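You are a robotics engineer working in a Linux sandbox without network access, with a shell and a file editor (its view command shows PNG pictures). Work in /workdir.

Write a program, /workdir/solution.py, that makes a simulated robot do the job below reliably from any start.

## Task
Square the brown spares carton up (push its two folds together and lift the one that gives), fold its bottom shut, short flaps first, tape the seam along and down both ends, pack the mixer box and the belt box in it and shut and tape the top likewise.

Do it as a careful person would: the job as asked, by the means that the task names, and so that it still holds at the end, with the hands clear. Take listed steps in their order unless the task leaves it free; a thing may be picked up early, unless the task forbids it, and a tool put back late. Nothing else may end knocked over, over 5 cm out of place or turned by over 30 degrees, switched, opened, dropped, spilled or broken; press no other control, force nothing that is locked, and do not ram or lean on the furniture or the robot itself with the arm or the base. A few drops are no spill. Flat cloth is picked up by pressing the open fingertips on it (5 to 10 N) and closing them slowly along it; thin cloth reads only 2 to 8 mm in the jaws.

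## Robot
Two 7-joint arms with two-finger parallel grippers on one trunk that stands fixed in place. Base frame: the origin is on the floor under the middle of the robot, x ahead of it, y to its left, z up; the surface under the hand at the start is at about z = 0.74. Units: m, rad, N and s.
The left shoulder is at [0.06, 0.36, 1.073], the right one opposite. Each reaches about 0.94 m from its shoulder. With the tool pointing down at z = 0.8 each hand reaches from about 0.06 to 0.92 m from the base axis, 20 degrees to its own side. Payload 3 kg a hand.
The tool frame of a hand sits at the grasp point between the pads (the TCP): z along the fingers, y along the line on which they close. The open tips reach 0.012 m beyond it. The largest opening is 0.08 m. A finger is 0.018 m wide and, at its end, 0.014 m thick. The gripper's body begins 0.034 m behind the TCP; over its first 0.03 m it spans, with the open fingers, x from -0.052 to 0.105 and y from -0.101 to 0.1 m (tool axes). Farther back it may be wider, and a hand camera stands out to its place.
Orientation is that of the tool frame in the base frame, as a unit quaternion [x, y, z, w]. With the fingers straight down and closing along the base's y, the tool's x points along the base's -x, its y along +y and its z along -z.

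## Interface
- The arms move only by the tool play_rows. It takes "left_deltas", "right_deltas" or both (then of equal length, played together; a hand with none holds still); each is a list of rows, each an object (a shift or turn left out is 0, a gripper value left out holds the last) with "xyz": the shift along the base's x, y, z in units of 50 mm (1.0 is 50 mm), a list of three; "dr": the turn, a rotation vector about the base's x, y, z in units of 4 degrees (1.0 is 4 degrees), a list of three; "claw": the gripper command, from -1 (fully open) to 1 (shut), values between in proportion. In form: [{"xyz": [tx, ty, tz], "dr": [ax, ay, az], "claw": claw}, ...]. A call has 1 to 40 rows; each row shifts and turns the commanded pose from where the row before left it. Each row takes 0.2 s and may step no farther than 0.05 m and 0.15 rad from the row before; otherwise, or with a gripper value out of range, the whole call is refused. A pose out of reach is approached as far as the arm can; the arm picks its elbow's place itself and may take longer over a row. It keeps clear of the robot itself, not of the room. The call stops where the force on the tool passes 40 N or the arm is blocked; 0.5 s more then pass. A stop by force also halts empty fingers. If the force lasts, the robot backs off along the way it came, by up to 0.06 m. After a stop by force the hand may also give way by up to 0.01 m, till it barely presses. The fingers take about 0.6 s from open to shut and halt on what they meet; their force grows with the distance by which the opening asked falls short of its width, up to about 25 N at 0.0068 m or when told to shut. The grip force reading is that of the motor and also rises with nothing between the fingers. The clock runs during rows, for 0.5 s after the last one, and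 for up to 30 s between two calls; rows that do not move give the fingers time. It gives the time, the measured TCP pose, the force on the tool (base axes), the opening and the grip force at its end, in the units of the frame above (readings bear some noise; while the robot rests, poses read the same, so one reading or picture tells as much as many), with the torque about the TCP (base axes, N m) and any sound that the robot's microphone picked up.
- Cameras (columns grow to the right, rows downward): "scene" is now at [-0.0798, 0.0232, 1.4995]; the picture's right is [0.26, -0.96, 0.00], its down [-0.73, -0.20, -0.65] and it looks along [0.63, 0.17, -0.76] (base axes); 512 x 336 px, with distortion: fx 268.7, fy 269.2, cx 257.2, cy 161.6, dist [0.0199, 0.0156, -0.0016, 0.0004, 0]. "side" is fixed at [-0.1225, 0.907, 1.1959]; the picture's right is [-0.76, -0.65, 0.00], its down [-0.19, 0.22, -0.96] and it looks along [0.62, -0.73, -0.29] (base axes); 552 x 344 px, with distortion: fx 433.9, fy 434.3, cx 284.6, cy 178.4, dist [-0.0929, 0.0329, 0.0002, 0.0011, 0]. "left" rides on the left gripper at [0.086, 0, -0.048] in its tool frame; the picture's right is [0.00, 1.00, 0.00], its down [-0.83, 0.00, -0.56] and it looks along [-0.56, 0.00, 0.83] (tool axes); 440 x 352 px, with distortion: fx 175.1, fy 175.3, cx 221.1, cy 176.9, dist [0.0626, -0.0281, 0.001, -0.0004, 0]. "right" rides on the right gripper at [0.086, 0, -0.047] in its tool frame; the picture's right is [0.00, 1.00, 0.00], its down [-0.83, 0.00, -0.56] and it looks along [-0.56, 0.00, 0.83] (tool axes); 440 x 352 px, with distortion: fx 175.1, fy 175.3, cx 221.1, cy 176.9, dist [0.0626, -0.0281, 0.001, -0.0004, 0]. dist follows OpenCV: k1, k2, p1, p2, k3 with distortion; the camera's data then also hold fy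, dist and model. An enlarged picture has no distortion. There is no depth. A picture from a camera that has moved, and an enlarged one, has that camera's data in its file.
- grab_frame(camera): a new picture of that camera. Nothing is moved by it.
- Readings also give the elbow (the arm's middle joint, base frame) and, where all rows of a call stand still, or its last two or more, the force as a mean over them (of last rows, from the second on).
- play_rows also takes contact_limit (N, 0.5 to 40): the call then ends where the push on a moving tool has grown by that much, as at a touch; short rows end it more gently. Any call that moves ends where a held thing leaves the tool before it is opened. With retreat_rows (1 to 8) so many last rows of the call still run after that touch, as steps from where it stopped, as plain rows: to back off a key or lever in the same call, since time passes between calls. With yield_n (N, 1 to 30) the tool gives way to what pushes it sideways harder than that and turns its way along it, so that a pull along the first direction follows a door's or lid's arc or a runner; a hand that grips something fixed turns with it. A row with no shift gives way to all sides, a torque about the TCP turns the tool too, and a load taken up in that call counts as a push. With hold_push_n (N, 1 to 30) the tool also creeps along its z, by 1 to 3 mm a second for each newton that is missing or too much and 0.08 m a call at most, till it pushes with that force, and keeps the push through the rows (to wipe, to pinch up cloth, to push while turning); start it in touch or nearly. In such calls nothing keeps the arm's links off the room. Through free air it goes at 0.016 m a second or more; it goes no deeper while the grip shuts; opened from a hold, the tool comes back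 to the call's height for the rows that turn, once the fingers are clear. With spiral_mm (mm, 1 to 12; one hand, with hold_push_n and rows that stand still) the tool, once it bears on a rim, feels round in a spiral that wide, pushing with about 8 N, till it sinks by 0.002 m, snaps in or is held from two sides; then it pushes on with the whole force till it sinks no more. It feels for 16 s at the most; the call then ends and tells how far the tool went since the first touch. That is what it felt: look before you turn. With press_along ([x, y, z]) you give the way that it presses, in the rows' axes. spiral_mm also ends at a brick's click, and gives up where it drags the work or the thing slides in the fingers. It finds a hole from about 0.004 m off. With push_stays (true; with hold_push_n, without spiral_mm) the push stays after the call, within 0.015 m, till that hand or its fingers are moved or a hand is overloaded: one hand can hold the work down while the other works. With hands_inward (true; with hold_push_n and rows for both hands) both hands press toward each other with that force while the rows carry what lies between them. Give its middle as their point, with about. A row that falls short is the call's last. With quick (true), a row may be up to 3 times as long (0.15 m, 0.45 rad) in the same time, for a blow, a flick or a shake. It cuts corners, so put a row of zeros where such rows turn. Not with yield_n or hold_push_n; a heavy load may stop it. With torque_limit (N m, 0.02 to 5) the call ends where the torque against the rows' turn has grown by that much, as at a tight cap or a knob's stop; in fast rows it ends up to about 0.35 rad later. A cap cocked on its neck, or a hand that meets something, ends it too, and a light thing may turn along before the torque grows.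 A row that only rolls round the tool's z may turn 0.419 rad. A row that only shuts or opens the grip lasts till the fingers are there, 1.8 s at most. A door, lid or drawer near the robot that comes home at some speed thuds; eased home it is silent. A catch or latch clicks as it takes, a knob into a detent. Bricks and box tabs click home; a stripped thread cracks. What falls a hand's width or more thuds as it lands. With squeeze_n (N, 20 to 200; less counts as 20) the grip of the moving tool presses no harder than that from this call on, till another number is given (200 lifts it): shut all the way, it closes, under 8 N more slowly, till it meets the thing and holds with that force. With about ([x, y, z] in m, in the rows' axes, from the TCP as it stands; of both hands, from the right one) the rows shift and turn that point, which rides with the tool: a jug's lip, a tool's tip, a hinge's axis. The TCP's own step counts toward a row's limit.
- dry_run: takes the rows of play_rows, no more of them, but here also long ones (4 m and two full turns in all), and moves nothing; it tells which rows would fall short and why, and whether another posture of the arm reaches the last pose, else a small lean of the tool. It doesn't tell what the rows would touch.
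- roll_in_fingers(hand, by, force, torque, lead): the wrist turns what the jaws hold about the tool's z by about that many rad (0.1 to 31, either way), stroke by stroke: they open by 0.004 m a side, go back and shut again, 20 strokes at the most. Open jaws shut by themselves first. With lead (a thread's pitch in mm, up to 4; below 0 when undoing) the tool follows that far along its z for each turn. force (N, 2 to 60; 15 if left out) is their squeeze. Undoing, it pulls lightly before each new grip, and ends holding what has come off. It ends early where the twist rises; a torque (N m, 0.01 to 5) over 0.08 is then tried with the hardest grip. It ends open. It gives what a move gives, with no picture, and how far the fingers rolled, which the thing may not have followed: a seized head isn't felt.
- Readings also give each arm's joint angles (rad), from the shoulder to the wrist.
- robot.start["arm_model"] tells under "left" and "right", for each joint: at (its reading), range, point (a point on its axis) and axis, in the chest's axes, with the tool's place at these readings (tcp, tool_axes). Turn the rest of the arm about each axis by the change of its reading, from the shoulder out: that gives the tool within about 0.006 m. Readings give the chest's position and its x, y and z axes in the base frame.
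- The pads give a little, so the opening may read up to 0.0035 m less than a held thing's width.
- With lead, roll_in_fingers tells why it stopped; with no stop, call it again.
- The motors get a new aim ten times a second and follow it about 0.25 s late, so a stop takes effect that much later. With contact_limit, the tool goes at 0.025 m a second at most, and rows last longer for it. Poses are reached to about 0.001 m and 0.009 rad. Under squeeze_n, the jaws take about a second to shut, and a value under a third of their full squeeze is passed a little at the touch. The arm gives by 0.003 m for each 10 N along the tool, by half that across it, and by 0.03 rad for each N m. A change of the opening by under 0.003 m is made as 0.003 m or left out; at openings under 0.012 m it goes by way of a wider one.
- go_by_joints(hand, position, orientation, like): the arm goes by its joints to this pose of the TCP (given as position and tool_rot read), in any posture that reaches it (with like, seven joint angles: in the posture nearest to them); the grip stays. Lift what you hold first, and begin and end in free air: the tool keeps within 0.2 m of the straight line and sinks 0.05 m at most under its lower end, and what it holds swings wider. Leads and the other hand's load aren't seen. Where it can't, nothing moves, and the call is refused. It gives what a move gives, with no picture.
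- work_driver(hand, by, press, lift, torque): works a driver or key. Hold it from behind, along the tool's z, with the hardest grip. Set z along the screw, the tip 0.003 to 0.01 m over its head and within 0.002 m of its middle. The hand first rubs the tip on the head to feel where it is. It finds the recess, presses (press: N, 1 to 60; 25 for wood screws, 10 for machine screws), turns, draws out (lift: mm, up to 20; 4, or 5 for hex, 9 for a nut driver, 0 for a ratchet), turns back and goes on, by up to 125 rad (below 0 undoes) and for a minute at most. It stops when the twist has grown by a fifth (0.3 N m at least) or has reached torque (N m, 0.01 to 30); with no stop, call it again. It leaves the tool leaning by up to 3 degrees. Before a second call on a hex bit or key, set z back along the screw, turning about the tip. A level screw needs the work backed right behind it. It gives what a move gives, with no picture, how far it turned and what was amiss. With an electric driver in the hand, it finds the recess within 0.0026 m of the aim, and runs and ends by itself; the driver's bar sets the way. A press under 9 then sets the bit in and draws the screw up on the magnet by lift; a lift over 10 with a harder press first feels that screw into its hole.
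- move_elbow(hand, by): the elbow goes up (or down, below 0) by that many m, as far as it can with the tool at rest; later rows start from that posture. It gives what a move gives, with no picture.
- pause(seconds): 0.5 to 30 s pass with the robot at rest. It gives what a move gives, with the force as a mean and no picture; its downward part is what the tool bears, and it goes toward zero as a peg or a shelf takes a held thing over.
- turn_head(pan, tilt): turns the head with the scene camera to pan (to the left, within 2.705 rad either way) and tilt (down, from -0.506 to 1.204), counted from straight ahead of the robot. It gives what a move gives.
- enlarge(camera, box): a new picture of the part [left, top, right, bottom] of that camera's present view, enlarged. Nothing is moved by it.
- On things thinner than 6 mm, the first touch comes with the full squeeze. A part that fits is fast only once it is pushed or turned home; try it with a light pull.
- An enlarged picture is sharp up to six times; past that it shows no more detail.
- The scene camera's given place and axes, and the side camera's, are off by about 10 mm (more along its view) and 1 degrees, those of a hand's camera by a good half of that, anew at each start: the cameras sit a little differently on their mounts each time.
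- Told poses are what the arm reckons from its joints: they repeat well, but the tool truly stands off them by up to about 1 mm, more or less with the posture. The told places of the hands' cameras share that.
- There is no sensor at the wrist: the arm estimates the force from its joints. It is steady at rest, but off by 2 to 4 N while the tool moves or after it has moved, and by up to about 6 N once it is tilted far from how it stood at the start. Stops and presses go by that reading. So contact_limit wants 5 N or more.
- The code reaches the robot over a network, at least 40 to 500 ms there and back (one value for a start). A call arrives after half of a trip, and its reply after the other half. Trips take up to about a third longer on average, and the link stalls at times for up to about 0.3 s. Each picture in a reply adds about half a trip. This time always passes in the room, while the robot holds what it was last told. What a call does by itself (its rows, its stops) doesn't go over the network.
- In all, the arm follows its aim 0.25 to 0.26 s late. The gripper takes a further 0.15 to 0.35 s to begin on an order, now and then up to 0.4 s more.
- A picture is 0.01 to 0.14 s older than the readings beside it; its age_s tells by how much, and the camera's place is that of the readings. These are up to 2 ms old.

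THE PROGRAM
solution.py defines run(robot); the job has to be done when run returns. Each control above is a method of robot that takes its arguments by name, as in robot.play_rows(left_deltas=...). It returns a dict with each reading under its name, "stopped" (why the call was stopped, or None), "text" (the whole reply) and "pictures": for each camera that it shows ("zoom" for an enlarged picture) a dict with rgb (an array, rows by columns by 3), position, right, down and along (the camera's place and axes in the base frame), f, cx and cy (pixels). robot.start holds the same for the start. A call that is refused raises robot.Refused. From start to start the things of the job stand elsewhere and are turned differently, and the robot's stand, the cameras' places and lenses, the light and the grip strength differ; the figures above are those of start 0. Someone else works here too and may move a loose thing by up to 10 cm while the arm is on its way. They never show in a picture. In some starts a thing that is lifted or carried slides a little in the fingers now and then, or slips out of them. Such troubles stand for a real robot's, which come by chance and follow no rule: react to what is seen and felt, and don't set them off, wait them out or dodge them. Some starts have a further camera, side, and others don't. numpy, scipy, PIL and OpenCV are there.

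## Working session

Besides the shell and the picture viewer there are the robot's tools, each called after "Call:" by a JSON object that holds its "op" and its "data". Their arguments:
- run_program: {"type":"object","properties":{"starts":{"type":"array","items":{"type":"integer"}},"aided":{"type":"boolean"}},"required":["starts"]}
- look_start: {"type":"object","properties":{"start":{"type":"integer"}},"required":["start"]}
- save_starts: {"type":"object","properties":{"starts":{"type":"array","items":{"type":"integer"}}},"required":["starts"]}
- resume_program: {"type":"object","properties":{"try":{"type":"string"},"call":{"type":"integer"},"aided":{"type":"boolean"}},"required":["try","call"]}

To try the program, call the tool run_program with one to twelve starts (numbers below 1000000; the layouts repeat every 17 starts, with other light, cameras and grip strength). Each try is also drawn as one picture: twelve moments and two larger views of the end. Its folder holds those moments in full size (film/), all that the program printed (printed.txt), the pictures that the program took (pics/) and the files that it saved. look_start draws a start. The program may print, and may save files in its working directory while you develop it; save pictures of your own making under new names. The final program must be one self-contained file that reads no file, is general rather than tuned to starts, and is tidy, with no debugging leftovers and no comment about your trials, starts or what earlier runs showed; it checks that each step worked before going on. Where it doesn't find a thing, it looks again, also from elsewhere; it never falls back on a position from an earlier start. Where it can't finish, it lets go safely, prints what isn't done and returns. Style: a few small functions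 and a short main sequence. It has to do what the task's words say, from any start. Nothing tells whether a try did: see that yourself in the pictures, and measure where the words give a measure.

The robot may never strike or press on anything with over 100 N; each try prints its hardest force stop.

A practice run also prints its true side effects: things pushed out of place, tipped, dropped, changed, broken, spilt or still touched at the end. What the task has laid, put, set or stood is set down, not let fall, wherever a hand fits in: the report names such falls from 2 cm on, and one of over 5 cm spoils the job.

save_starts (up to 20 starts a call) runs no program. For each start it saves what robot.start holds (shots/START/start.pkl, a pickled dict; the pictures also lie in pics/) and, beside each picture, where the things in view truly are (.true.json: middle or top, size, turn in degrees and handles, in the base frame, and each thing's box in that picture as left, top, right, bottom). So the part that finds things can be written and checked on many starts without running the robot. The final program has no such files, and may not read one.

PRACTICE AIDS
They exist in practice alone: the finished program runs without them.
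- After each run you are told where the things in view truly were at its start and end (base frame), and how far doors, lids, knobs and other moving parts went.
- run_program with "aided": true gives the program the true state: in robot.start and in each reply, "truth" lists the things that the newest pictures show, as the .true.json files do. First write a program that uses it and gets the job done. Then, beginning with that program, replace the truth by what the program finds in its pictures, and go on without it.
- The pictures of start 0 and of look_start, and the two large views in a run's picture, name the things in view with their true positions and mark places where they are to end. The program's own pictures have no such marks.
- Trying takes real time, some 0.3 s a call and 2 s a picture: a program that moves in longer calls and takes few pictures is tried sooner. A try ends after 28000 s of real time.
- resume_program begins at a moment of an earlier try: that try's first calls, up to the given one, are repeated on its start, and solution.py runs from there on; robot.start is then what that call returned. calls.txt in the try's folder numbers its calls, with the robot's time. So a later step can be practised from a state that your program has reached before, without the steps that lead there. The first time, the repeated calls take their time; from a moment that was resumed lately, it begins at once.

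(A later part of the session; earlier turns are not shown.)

```bash
cd /workdir && ls && ls runs | tail -15
```

```text
__pycache__
aid.py
chroma.py
core.py
eyes.py
fliptest.txt
htest.py
kin.py
last.sh
layouts.py
lg.sh
lib0.py
lt.sh
main.py
marks.sh
mk.sh
mont.py
off.py
old
pics
post.py
reach.py
rs.sh
runs
shots
skills.py
sm.sh
solution.py
start0
t.py
t2.py
vis.py
vtest.py
vtest2.py
084_start81
084_start82
084_start83
084_start84
084_start85
085_start101
085_start86
085_start87
085_start88
085_start89
085_start90
085_start91
085_start92
085_start96
085_start99
```

```bash
cd /workdir && cat core.py
```

```text
"""Squares up a flat carton, shuts and tapes its bottom, packs two boxes in it, and shuts and tapes its top.

Lengths are in metres and angles in degrees. Poses are 4 x 4 matrices in the base frame.
"""
from collections import namedtuple
from functools import partial
from itertools import islice

import cv2
import numpy as np
from scipy.optimize import least_squares
from scipy.spatial.transform import Rotation
from scipy.stats import siegelslopes

X, Y, Z = np.eye(3)
HANDS = ("left", "right")
TABLE = 0.74
LENGTH, WIDTH, WALL, FLAP, CARD = 0.22, 0.15, 0.102, 0.075, 0.003
END = LENGTH / 2 + CARD
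UPSIDE_DOWN, UPRIGHT = 0.176, 0.102     # height of the standing carton's rim


class Trouble(Exception):
    """A step did not work."""


# Geometry

def cs(angle):
    return np.cos(np.radians(angle)), np.sin(np.radians(angle))


def wrap(angle, period=360):
    return (angle + period / 2) % period - period / 2


def shift(x=0.0, y=0.0, z=0.0):
    T = np.eye(4)
    T[:3, 3] = x, y, z
    return T


def turn(axis, angle):
    T = np.eye(4)
    T[:3, :3] = Rotation.from_rotvec(np.radians(angle) * axis).as_matrix()
    return T


def spot(x, y, yaw):
    """A frame on the table top."""
    return shift(x, y, TABLE) @ turn(Z, yaw)


def yaw_of(T):
    return np.degrees(np.arctan2(T[1, 0], T[0, 0]))


def facing(T, yaw):
    """The frame or its half turn, whichever is nearer to this yaw."""
    return T @ turn(Z, 180 * (abs(wrap(yaw_of(T) - yaw)) > 90))


def raised(T, height):
    """The pose moved straight up to at least this height over the table."""
    return shift(z=max(0, TABLE + height - T[2, 3])) @ T


def tips(x, y, z, camera, lean=0.0):
    """The tool pointing down with its fingertips at x, y, z, its camera on the bearing
    `camera`, and leaning toward the camera by `lean`."""
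    return shift(x, y, z) @ turn(Z, camera) @ turn(Y, lean) @ turn(X, 180) @ shift(z=-0.012)


def step_between(A, B):
    return B[:3, 3] - A[:3, 3], Rotation.from_matrix(B[:3, :3] @ A[:3, :3].T).as_rotvec()


def distance(A, B):
    return np.linalg.norm(B[:3, 3] - A[:3, 3])


def way_between(A, B):
    """Frames on the table that lead from A to B."""
    d, r = step_between(A, B)
    return [shift(*(k * d)) @ A @ turn(Z, k * np.degrees(r[2])) for k in np.linspace(0, 1, 9)[1:]]


# Moving

PARK = {"left": tips(0.5, 0.24, 1.08, 180), "right": tips(0.5, -0.44, 1.08, 180)}
POSTURE = {"left": [0.39, -0.29, -0.12, 2.33, -0.04, 1.1, 0.3], "right": [-0.24, -0.32, 0.06, 2.36, 0.02, 1.1, -0.2]}


class Arms:
    """Moves the hands through absolute poses, and knows where each took what it holds."""

    def __init__(self, robot):
        self.robot, self.now, self.sounds, self.taken_at = robot, dict(robot.start), "", {}
        self.aim = {hand: self.pose(hand) for hand in HANDS}

    def call(self, control, **arguments):
        try:
            reply = getattr(self.robot, control)(**arguments)
        except self.robot.Refused as refusal:
            raise Trouble(str(refusal))
        self.now.update(reply)
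        self.sounds += str(reply.get("heard") or "")
        return reply

    def pose(self, hand):
        T = shift(*self.now[hand + "_position"])
        T[:3, :3] = Rotation.from_quat(self.now[hand + "_tool_rot"]).as_matrix()
        return T

    def rows(self, paths, step, swing):
        rows = {hand: [] for hand in paths}
        for i in range(max(map(len, paths.values()))):
            goals = {hand: path[min(i, len(path) - 1)] for hand, path in paths.items()}
            steps = {hand: step_between(self.aim[hand], goal) for hand, goal in goals.items()}
            n = 1 + int(max(max(np.linalg.norm(d) / step, np.linalg.norm(r) / swing) for d, r in steps.values()))
            for hand, (d, r) in steps.items():
                rows[hand] += [{"xyz": list(d / n / 0.05), "dr": list(np.degrees(r) / n / 4)} for _ in range(n)]
            self.aim.update(goals)
        return rows

    def move(self, step=0.04, swing=0.13, gap=None, settle=0, touch=None, **paths):
        """Takes each hand named through its poses. With `touch` it may end early, at that force."""
        rows = self.rows(paths, step, swing)
        for played in rows.values():
            played += [{"xyz": [0, 0, 0]} for _ in range(settle)]
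            if gap is not None:
                played[0]["claw"] = 1 - gap / 0.04
        for i in range(0, len(played), 40):
            part = {hand + "_deltas": rows[hand][i:i + 40] for hand in rows}
            reply = self.call("play_rows", **part, **({"contact_limit": touch} if touch else {}))
            if reply["stopped"]:
                break
        off = max(distance(self.aim[hand], self.pose(hand)) for hand in rows)
        if reply["stopped"] or off > (0.004 if "short" in reply["text"] else 0.02):
            self.aim.update({hand: self.pose(hand) for hand in rows})
            if not (touch and reply["stopped"]):
                raise Trouble(reply["stopped"] or "a pose was out of reach")

    def both(self, frames, path, **options):
        """The left hand follows the path, the right one its image half a turn about the frame's z."""
        frames = np.reshape(frames, (-1, 4, 4))
        self.move(left=[F @ T for F in frames for T in path], right=[F @ turn(Z, 180) @ T for F in frames for T in path], **options)

    def jaws(self, hand, gap):
        self.call("play_rows", **{hand + "_deltas": [{"claw": 1 - gap / 0.04}]})

    def holds(self, hand):
        return hand in self.taken_at and self.now[hand + "_finger_gap"] > 0.001

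    def grip(self, hand, width):
        self.jaws(hand, 0)
        if not max(0.001, width - 0.005) < self.now[hand + "_finger_gap"] < width + 0.003:
            raise Trouble("the grip missed")
        self.taken_at[hand] = self.aim[hand]

    def release(self, hand, gap=0.075):
        self.jaws(hand, gap)
        self.taken_at.pop(hand, None)

    def set_down(self, hand, goal, gap=0.075):
        """Lowers what the hand holds till it stands, and lets go of it."""
        self.move(touch=7, **{hand: [shift(z=-0.003) @ goal]})
        if distance(self.pose(hand), goal) > 0.03 and self.holds(hand):
            raise Trouble("something is in the way of setting down")
        self.release(hand, gap)

    def put_back(self, hand, place):
        self.move(**{hand: [raised(self.aim[hand], 0.26), raised(place, 0.26), shift(z=0.04) @ place]})
        self.set_down(hand, place)

    def attempt(self, action, *arguments, **options):
        """Does what can be done of an action that nothing depends on."""
        try:
            action(*arguments, **options)
        except Trouble as trouble:
            print("Cut short:", trouble)

    def withdraw(self, hand):
        """Draws a low hand back along its fingers and up."""
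        if self.aim[hand][2, 3] < TABLE + 0.29:
            back = self.aim[hand] @ shift(z=-0.08)
            self.attempt(self.move, step=0.025, **{hand: [back, raised(back, 0.32)]})

    def park(self):
        """Takes the arms out of the way, into their usual posture: elbows up and out."""
        self.attempt(self.move, settle=2, **{hand: [raised(self.aim[hand], 0.32), PARK[hand]] for hand in HANDS})
        for hand in HANDS:
            if self.aim[hand][2, 3] < TABLE + 0.28:
                raise Trouble("the %s arm is stuck" % hand)
            if np.abs(np.subtract(self.now[hand + "_joint angles"], POSTURE[hand])).max() > 0.1:
                self.call("go_by_joints", hand=hand, position=list(PARK[hand][:3, 3]), orientation=[0, 1, 0, 0], like=POSTURE[hand])
                self.aim[hand] = PARK[hand]
            if distance(self.aim[hand], self.pose(hand)) > 0.0015:
                self.aim[hand] = self.pose(hand)

    def let_go(self):
        """Returns what is held to where it was, and draws the hands back."""
        for hand in sorted(HANDS, key=self.holds):
            self.aim[hand] = self.pose(hand)
            if self.holds(hand):
                self.attempt(self.put_back, hand, self.taken_at[hand])
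            self.release(hand)
            self.withdraw(hand)
        self.attempt(self.park)
```

```bash
cd /workdir && cat eyes.py
```

```text
# Seeing: things are models of convex parts whose outline is fitted to the edges of their paint on the table.

PAINTS = {"table": (0, 0), "grey": (0.3, -0.3), "card": (0.54, -0.66), "tape": (0.74, -1.08), "red": (1.25, -0.38),
          "teal": (-0.7, -0.27), "purple": (0.42, 0.45), "green": (-0.25, -0.39), "yellow": (0.45, -1.15)}


def block(xs, ys, zs):
    return np.array([(x, y, z, 1) for x in xs for y in ys for z in zs])


def both_ways(half):
    return -half, half


def flat_shape():
    def layers(x, y):
        return np.vstack([block([-x], both_ways(y), [0, 0.0055]), block([0.035], both_ways(y), [0]),
                          block([-0.035], both_ways(y), [0.013]), block([x], both_ways(y), [0.005, 0.013])])
    return [layers(0.1867, WALL / 2), layers(0.183, 0.1265)]


def tube_shape(skew):
    c, s = cs(skew)
    xs, ys = np.array(both_ways(LENGTH / 2 + CARD)), both_ways(WALL / 2 + FLAP)
    return [np.vstack([block(xs, ys, [0]), block(xs + WIDTH * s, ys, [WIDTH * c + 2 * CARD])])]


def carton_shape(rim, skew, *flaps):
    """The standing carton; the flaps' angles, inward from upright: far, near, left, right."""
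    parts = [block(both_ways(LENGTH / 2 + CARD), both_ways(WIDTH / 2 + CARD), [0, rim])]
    for angle, side, (out, half) in zip(flaps, (0, 180, 90, 270), [(LENGTH, WIDTH)] * 2 + [(WIDTH, LENGTH)] * 2):
        crease = turn(Z, side) @ shift(out / 2, 0, rim - 0.004 * (out == LENGTH)) @ turn(Y, -angle)
        parts.append(block([0, CARD], both_ways(half / 2 - 0.002), [0, FLAP + 0.004 * (out == LENGTH)]) @ crease.T)
    return [part + np.outer(part[:, 1], [np.radians(skew), 0, 0, 0]) for part in parts]


def end_shape(skew):
    part = block(both_ways(WIDTH / 2 + CARD), both_ways((UPSIDE_DOWN + CARD) / 2), [0, LENGTH + 2 * CARD])
    return [part + np.outer(part[:, 2] - LENGTH / 2, [np.radians(skew), 0, 0, 0])]


def gun_shape(lie):
    roll = [block([0.129 + 0.054 * c], [0.026 + 0.054 * s], [0.004, 0.054]) for c, s in map(cs, range(0, 360, 15))]
    return [np.vstack(roll) @ lie.T, block([-0.059, 0.07], both_ways(0.0115), [0.015, 0.041]) @ lie.T]


class Thing:
    """What is looked for. Its shape may depend on angles, each given as (usual, tolerance)."""

    def __init__(self, name, paints, shape, angles=(), yaw=-90):
        self.name, self.paints, self.shape, self.yaw = name, paints, shape, yaw
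        self.usual, self.tolerance = np.reshape(angles, (-1, 2)).T
        self.parts = shape(*self.usual)
        self.corners = np.vstack(self.parts)
        self.size = np.ptp(self.corners[:, :3], axis=0)


def box(name, paints, length, width, height):
    return Thing(name, paints, lambda: [block(both_ways(length / 2), both_ways(width / 2), [0, height])])


def standing(rim, short, long, play=25):
    return Thing("carton", ["card", "tape"], partial(carton_shape, rim), [(0, 9)] + [(short, 25)] * 2 + [(long, play)] * 2, 0)


FLAT = Thing("flat carton", ["card"], flat_shape)
TUBE = Thing("squared carton", ["card"], tube_shape, [(0, 9)])
ON_END = Thing("carton", ["card", "tape"], end_shape, [(0, 9)])
GUN = Thing("tape gun", ["red", "tape"], partial(gun_shape, shift()))
FLIPPED_GUN = Thing("tape gun", ["red", "tape"], partial(gun_shape, shift(z=0.046) @ turn(Y, -4) @ turn(X, 180)))
MIXER = box("mixer box", ["teal"], 0.13, 0.05, 0.038)
BELT = box("belt box", ["purple"], 0.1, 0.054, 0.034)
Seen = namedtuple("Seen", "thing pose angles views cover outline")


class View:
    """An enlarged picture, with each pixel's paint judged against the colour of the table."""

    def __init__(self, camera, picture, fixes):
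        self.camera, self.fixes, self.f, self.middle = camera, fixes, picture["f"], np.array([picture["cx"], picture["cy"]])
        self.told = np.vstack([np.column_stack([picture[k] for k in ("right", "down", "along", "position")]), [0, 0, 0, 1]])
        self.light = cv2.GaussianBlur(np.float32(picture["rgb"]), (0, 0), 0.8) + 4
        self.tint = np.log(self.light[..., ::2] / self.light[..., 1:2])
        red, blue = self.tint[..., 0], self.tint[..., 1]
        bluish = (blue - red > 0.2) & (np.abs(blue + red) < 0.3)
        self.tint -= np.median(self.tint[bluish], axis=0) if bluish.mean() > 0.02 else np.float32([-0.28, 0.29])
        self.paint = np.argmin([((self.tint - tint) ** 2).sum(-1) for tint in np.float32(list(PAINTS.values()))], axis=0)

    def frame(self):
        fix = self.fixes[self.camera]
        T = shift(*fix[:3])
        T[:3, :3] = cv2.Rodrigues(fix[3:])[0]
        return self.told @ T

    def pixels(self, points):
        x, y, z, _ = np.linalg.solve(self.frame(), np.transpose(points))
        return self.middle + self.f * np.stack([x, y], -1) / np.maximum(z, 0.02)[..., None]

    def ground(self, pixels, height=0.0):
        T = self.frame()
        rays = (pixels - self.middle) / self.f @ T[:3, :2].T + T[:3, 2]
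        return T[:2, 3] + rays[..., :2] * (TABLE + height - T[2, 3]) / np.minimum(rays[..., 2:], -0.01)

    def mask(self, *paints):
        return np.uint8(np.isin(self.paint, [list(PAINTS).index(paint) for paint in paints]))

    def hulls(self, parts, pose):
        return [p[cv2.convexHull(np.float32(p), returnPoints=False)[:, 0]] for p in (self.pixels(part @ pose.T) for part in parts)]

    def silhouette(self, parts, pose):
        mask = np.zeros(self.paint.shape, np.uint8)
        for hull in self.hulls(parts, pose):
            cv2.fillConvexPoly(mask, np.int32(np.round(hull)), 1)
        return mask

    def mean(self, image, parts, pose):
        return cv2.mean(image, self.silhouette(parts, pose))[0]

    def bare(self, parts, pose):
        """The share of the parts' silhouette that shows the table, thin lines and rims aside."""
        return self.mean(cv2.erode(self.mask("table"), np.ones((7, 7))), parts, pose)

    def edges(self, paints):
        """The points, finer than a pixel, where these paints end on the table, and the way inward at each."""
        def nearby(mask):
            mask = np.float32(cv2.erode(mask, np.ones((3, 3))))
            weight = cv2.GaussianBlur(mask, (0, 0), 2.5)
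            return cv2.GaussianBlur(self.tint * mask[..., None], (0, 0), 2.5) / (weight[..., None] + 1e-9), weight > 0.03

        (outer, by_table), (inner, by_thing) = nearby(self.mask("table")), nearby(self.mask(*paints))
        share = ((self.tint - outer) * (inner - outer)).sum(-1) / (((inner - outer) ** 2).sum(-1) + 1e-9) - 0.5
        slope = np.dstack(np.gradient(share)[::-1])
        steep = np.linalg.norm(slope, axis=-1)
        at = by_table & by_thing & (steep > 0.1) & (np.abs(share) < 0.5 * steep)
        inward = slope[at] / steep[at, None]
        return np.argwhere(at)[:, ::-1] - inward * (share[at] / steep[at])[:, None], inward

    def misses(self, points, parts, pose):
        """How far each point lies outside the outline of the parts, in metres."""
        def outside(hull):
            normals = (np.roll(hull, -1, 0) - hull) @ [[0, -1], [1, 0]]
            normals /= np.linalg.norm(normals, axis=1, keepdims=True) + 1e-9
            return (points @ normals.T - (hull * normals).sum(1)).max(1)

        return np.min([outside(hull) for hull in self.hulls(parts, pose)], axis=0) * self.scale(pose)

    def scale(self, pose):
        return np.linalg.solve(self.told, pose[:, 3])[2] / self.f

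    def along(self, edges, parts, pose, band):
        """Those edge points that lie near the outline and face the same way."""
        points, inward = edges
        off, inner = self.misses(points, parts, pose), self.misses(points + inward, parts, pose)
        return points[(np.abs(off) < band) & (off - inner > 0.6 * self.scale(pose))][::2]

    def guesses(self, thing):
        """Rough poses of the thing, at the largest patches of its paint."""
        x, y = self.ground(np.dstack(np.indices(self.paint.shape)[::-1]), thing.size[2] / 2).transpose(2, 0, 1)
        paint = np.float32(self.mask(*thing.paints) * ((x > 0.15) & (x < 1.0) & (np.abs(y) < 0.8)))
        for _ in range(3):
            if not paint.any():
                return
            seed = np.unravel_index(np.argmax(cv2.GaussianBlur(paint, (0, 0), 0.2 * self.f * thing.size[1])), paint.shape)
            tries = []
            for yaw in range(0, 360, 10):
                pose = spot(x[seed], y[seed], yaw) @ shift(*-thing.corners[:, :2].mean(0))
                shape = self.silhouette(thing.parts, pose)
                left, top, wide, high = cv2.boundingRect(shape)
                match = cv2.filter2D(paint - 0.5 * self.mask("table"), -1, np.float32(shape[top:top + high, left:left + wide]),
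                                     anchor=(0, 0), borderType=cv2.BORDER_CONSTANT)
                match[np.hypot(*(np.indices(paint.shape) - [[[top]], [[left]]])) > max(wide, high) / 2] = 0
                _, best, _, corner = cv2.minMaxLoc(match)
                moved = self.ground(np.add(seed[::-1], corner) - [left, top], thing.size[2] / 2) - [x[seed], y[seed]]
                tries.append((best, shift(*moved) @ pose))
            best, pose = max(tries, key=lambda pair: pair[0])
            if best > 15:
                yield pose
            paint[self.silhouette(thing.parts, pose) > 0] = 0


def fit(thing, views, guess, fixes=None):
    """The pose with which the thing's outline meets its edges, or None if it does not.
    Given the fixes, it also learns how the cameras sit on their mounts."""
    edges, count, cameras = [view.edges(thing.paints) for view in views], len(thing.usual), list(fixes or ())

    def unpack(p):
        for i, camera in enumerate(cameras):
            fixes[camera] = 0.01 * p[3 + count + 6 * i:][:6]
        parts = thing.shape(*thing.usual + thing.tolerance * p[3:3 + count] / 3)
        return parts, guess @ shift(0.01 * p[0], 0.01 * p[1]) @ turn(Z, 3 * p[2])

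    def misses(p, points):
        model = unpack(p)
        return np.concatenate([view.misses(some, *model) for view, some in zip(views, points)])

    def errors(p, points, soft):
        off = misses(p, points) / soft
        return np.concatenate([0.3 * np.sign(off) * np.sqrt(np.log1p(off ** 2)), 0.1 * p[:3], p[3:]])

    p = np.concatenate([np.zeros(3 + count)] + [100 * fixes[camera] for camera in cameras])
    for soft, band in ((0.015, 0.05), (0.004, 0.025), (0.001, 0.02)):
        points = [view.along(some, *unpack(p), band) for view, some in zip(views, edges)]
        p = least_squares(errors, p, args=(points, soft), max_nfev=40, ftol=1e-5).x
    close, (parts, pose) = np.abs(misses(p, points)) < 0.003, unpack(p)
    hollow = np.mean([view.bare(parts, pose) for view in views])
    cover = sum(((2.0 * view.mask(*thing.paints) - 1) * view.silhouette(parts, pose)).sum() for view in views)
    border = sum(cv2.morphologyEx(view.silhouette(parts, pose), cv2.MORPH_GRADIENT, np.ones((3, 3))).sum() for view in views)
    fit.note = (int(close.sum()), round(float(close.sum() / (len(close) + 1e-9)), 2), round(float(hollow), 3), int(cover), round(float(4 * close.sum() / (border + 1)), 2)); fit.last = pose, thing.usual + thing.tolerance * p[3:3 + count] / 3
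    if close.sum() > max(30, 0.6 * len(close)) and hollow < 0.06 and np.all(np.abs(p[3:3 + count]) < 3):
        return Seen(thing, pose, thing.usual + thing.tolerance * p[3:3 + count] / 3, views, cover, 4 * close.sum() / border)


def showing(seen, cameras, part, paint):
    """The share of this part of the carton that has this paint, judged against the card round it."""
    toward = {"tape": (12, -3.6), "teal": (-1.8, 0.6), "purple": (-0.25, 2.2)}[paint]

    def share(view):
        card = np.median(view.tint[view.silhouette(seen.thing.parts, seen.pose) > 0], axis=0)
        return view.mean(np.uint8((view.tint - card) @ toward > 1), [part], seen.pose)

    return max(share(view) for view in seen.views if view.camera in cameras)


class Worker(Arms):
    """The arms with their cameras."""
    BENCH = block([0.2, 1.0], [-0.75, 0.6], [TABLE])

    def __init__(self, robot):
        super().__init__(robot)
        self.fixes, self.whole, self.places = {camera: np.zeros(6) for camera in ("scene",) + HANDS}, None, {}

    def look(self, camera, points=BENCH):
        """A picture: with the head's camera, of these points."""
        high, wide = self.robot.start["pictures"][camera]["rgb"].shape[:2]
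        box = np.array([0, 0, wide, high])
        if camera == "scene":
            if self.whole is None:
                self.call("turn_head", pan=-0.1, tilt=0.85)
                self.whole = View(camera, self.call("grab_frame", camera=camera)["pictures"][camera], self.fixes)
            pixels = self.whole.pixels(points)
            box = np.clip([pixels.min(0) - 12, pixels.max(0) + 12], 0, [wide, high]).ravel()
        return View(camera, self.call("enlarge", camera=camera, box=[int(n) for n in box])["pictures"]["zoom"], self.fixes)

    def look_round(self, pose, viewpoints):
        """Pictures from both hands, at each pair of viewpoints over the pose, or as near as the arms fold."""
        views, middle = [], spot(max(0.47, pose[0, 3]), pose[1, 3], 0)
        for pair in viewpoints:
            self.move(settle=1, **{hand: [middle @ T] for hand, T in zip(HANDS, pair)})
            views += [self.look(hand) for hand in HANDS]
        return views

    def survey(self):
        """Pictures of the table from the head and the hands, and again with the hands out to the sides."""
        yield from ((camera, self.look(camera)) for camera in self.fixes)
        self.move(settle=1, left=[shift(0.03, 0.25) @ PARK["left"]], right=[shift(0.03, -0.25) @ PARK["right"]])
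        yield from ((camera, self.look(camera)) for camera in self.fixes)

    def sightings(self, *things):
        """Rough poses of the things, each with a picture."""
        for camera, view in self.survey():
            for thing in things:
                for guess in view.guesses(thing):
                    yield thing, guess, self.look(camera, thing.corners @ guess.T) if camera == "scene" else view

    def find(self, *things):
        """Finds one of these things."""
        for thing, guess, view in self.sightings(*things):
            seen = fit(thing, [view], guess)
            if seen and seen.outline > 0.25:
                return seen
        raise Trouble("the %s is not to be seen" % things[0].name)

    def confirm(self, thing, pose, camera="scene"):
        """A last look before touching, as things may have been moved. The arms may hide much."""
        view = self.look(camera, thing.corners @ pose.T)
        seen = fit(thing, [view], pose)
        if distance(seen.pose, pose) > 0.015 if seen else view.bare(thing.parts, pose) > 0.06:
            raise Trouble("the %s is not where it was" % thing.name)
        return seen.pose if seen else pose

    def find_flat(self):
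        """Finds the flat carton, with its slots toward -x, and sets the cameras right on it."""
        slots = [block([-0.04, -0.03], [side * 0.06, side * 0.12], [0.01]) for side in (-1, 1)]
        for _, guess, view in self.sightings(FLAT):
            views = self.look_round(guess, [(tips(0, 0.13, 0.27, 90), tips(0, -0.13, 0.27, 270)),
                                            (tips(-0.07, 0.15, 0.22, 170), tips(-0.07, -0.15, 0.22, 190))])
            self.park()
            view, before = self.look("scene", FLAT.corners @ guess.T), dict(self.fixes)
            seen = fit(FLAT, views + [view], guess, self.fixes)
            if seen:
                pose = min(seen.pose, seen.pose @ turn(Z, 180), key=lambda T: view.mean(view.light, slots, T))
                seen = fit(FLAT, views + [view], pose, self.fixes)
            if seen and fit(FLAT, [view], seen.pose):
                return seen
            self.fixes.update(before)
        raise Trouble("the flat carton is not to be seen")

    def find_carton(self, *things):
        """Measures the carton with all three cameras, and tells which of these it is; in doubt, the first."""
        for _, view in self.survey():
            guesses = {thing: facing(guess, thing.yaw) for thing in things for guess in islice(view.guesses(thing), 1)}
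            if not guesses:
                continue
            views = [self.look("scene", np.vstack([thing.corners @ guess.T for thing, guess in guesses.items()]))]
            views += self.look_round([*guesses.values()][0], [(tips(0.08, 0.16, 0.35, 60, 12), tips(0, -0.17, 0.35, 270, 12))])
            self.park()
            found = [fit(thing, views, guess) for thing, guess in guesses.items()]
            found = [seen for seen in found if seen and seen.outline > 0.2 and seen.cover > 0]
            if found:
                return max(found, key=lambda seen: seen.cover * (1.02 if seen.thing is things[0] else 1))
        raise Trouble("the carton is not as it should be")
```

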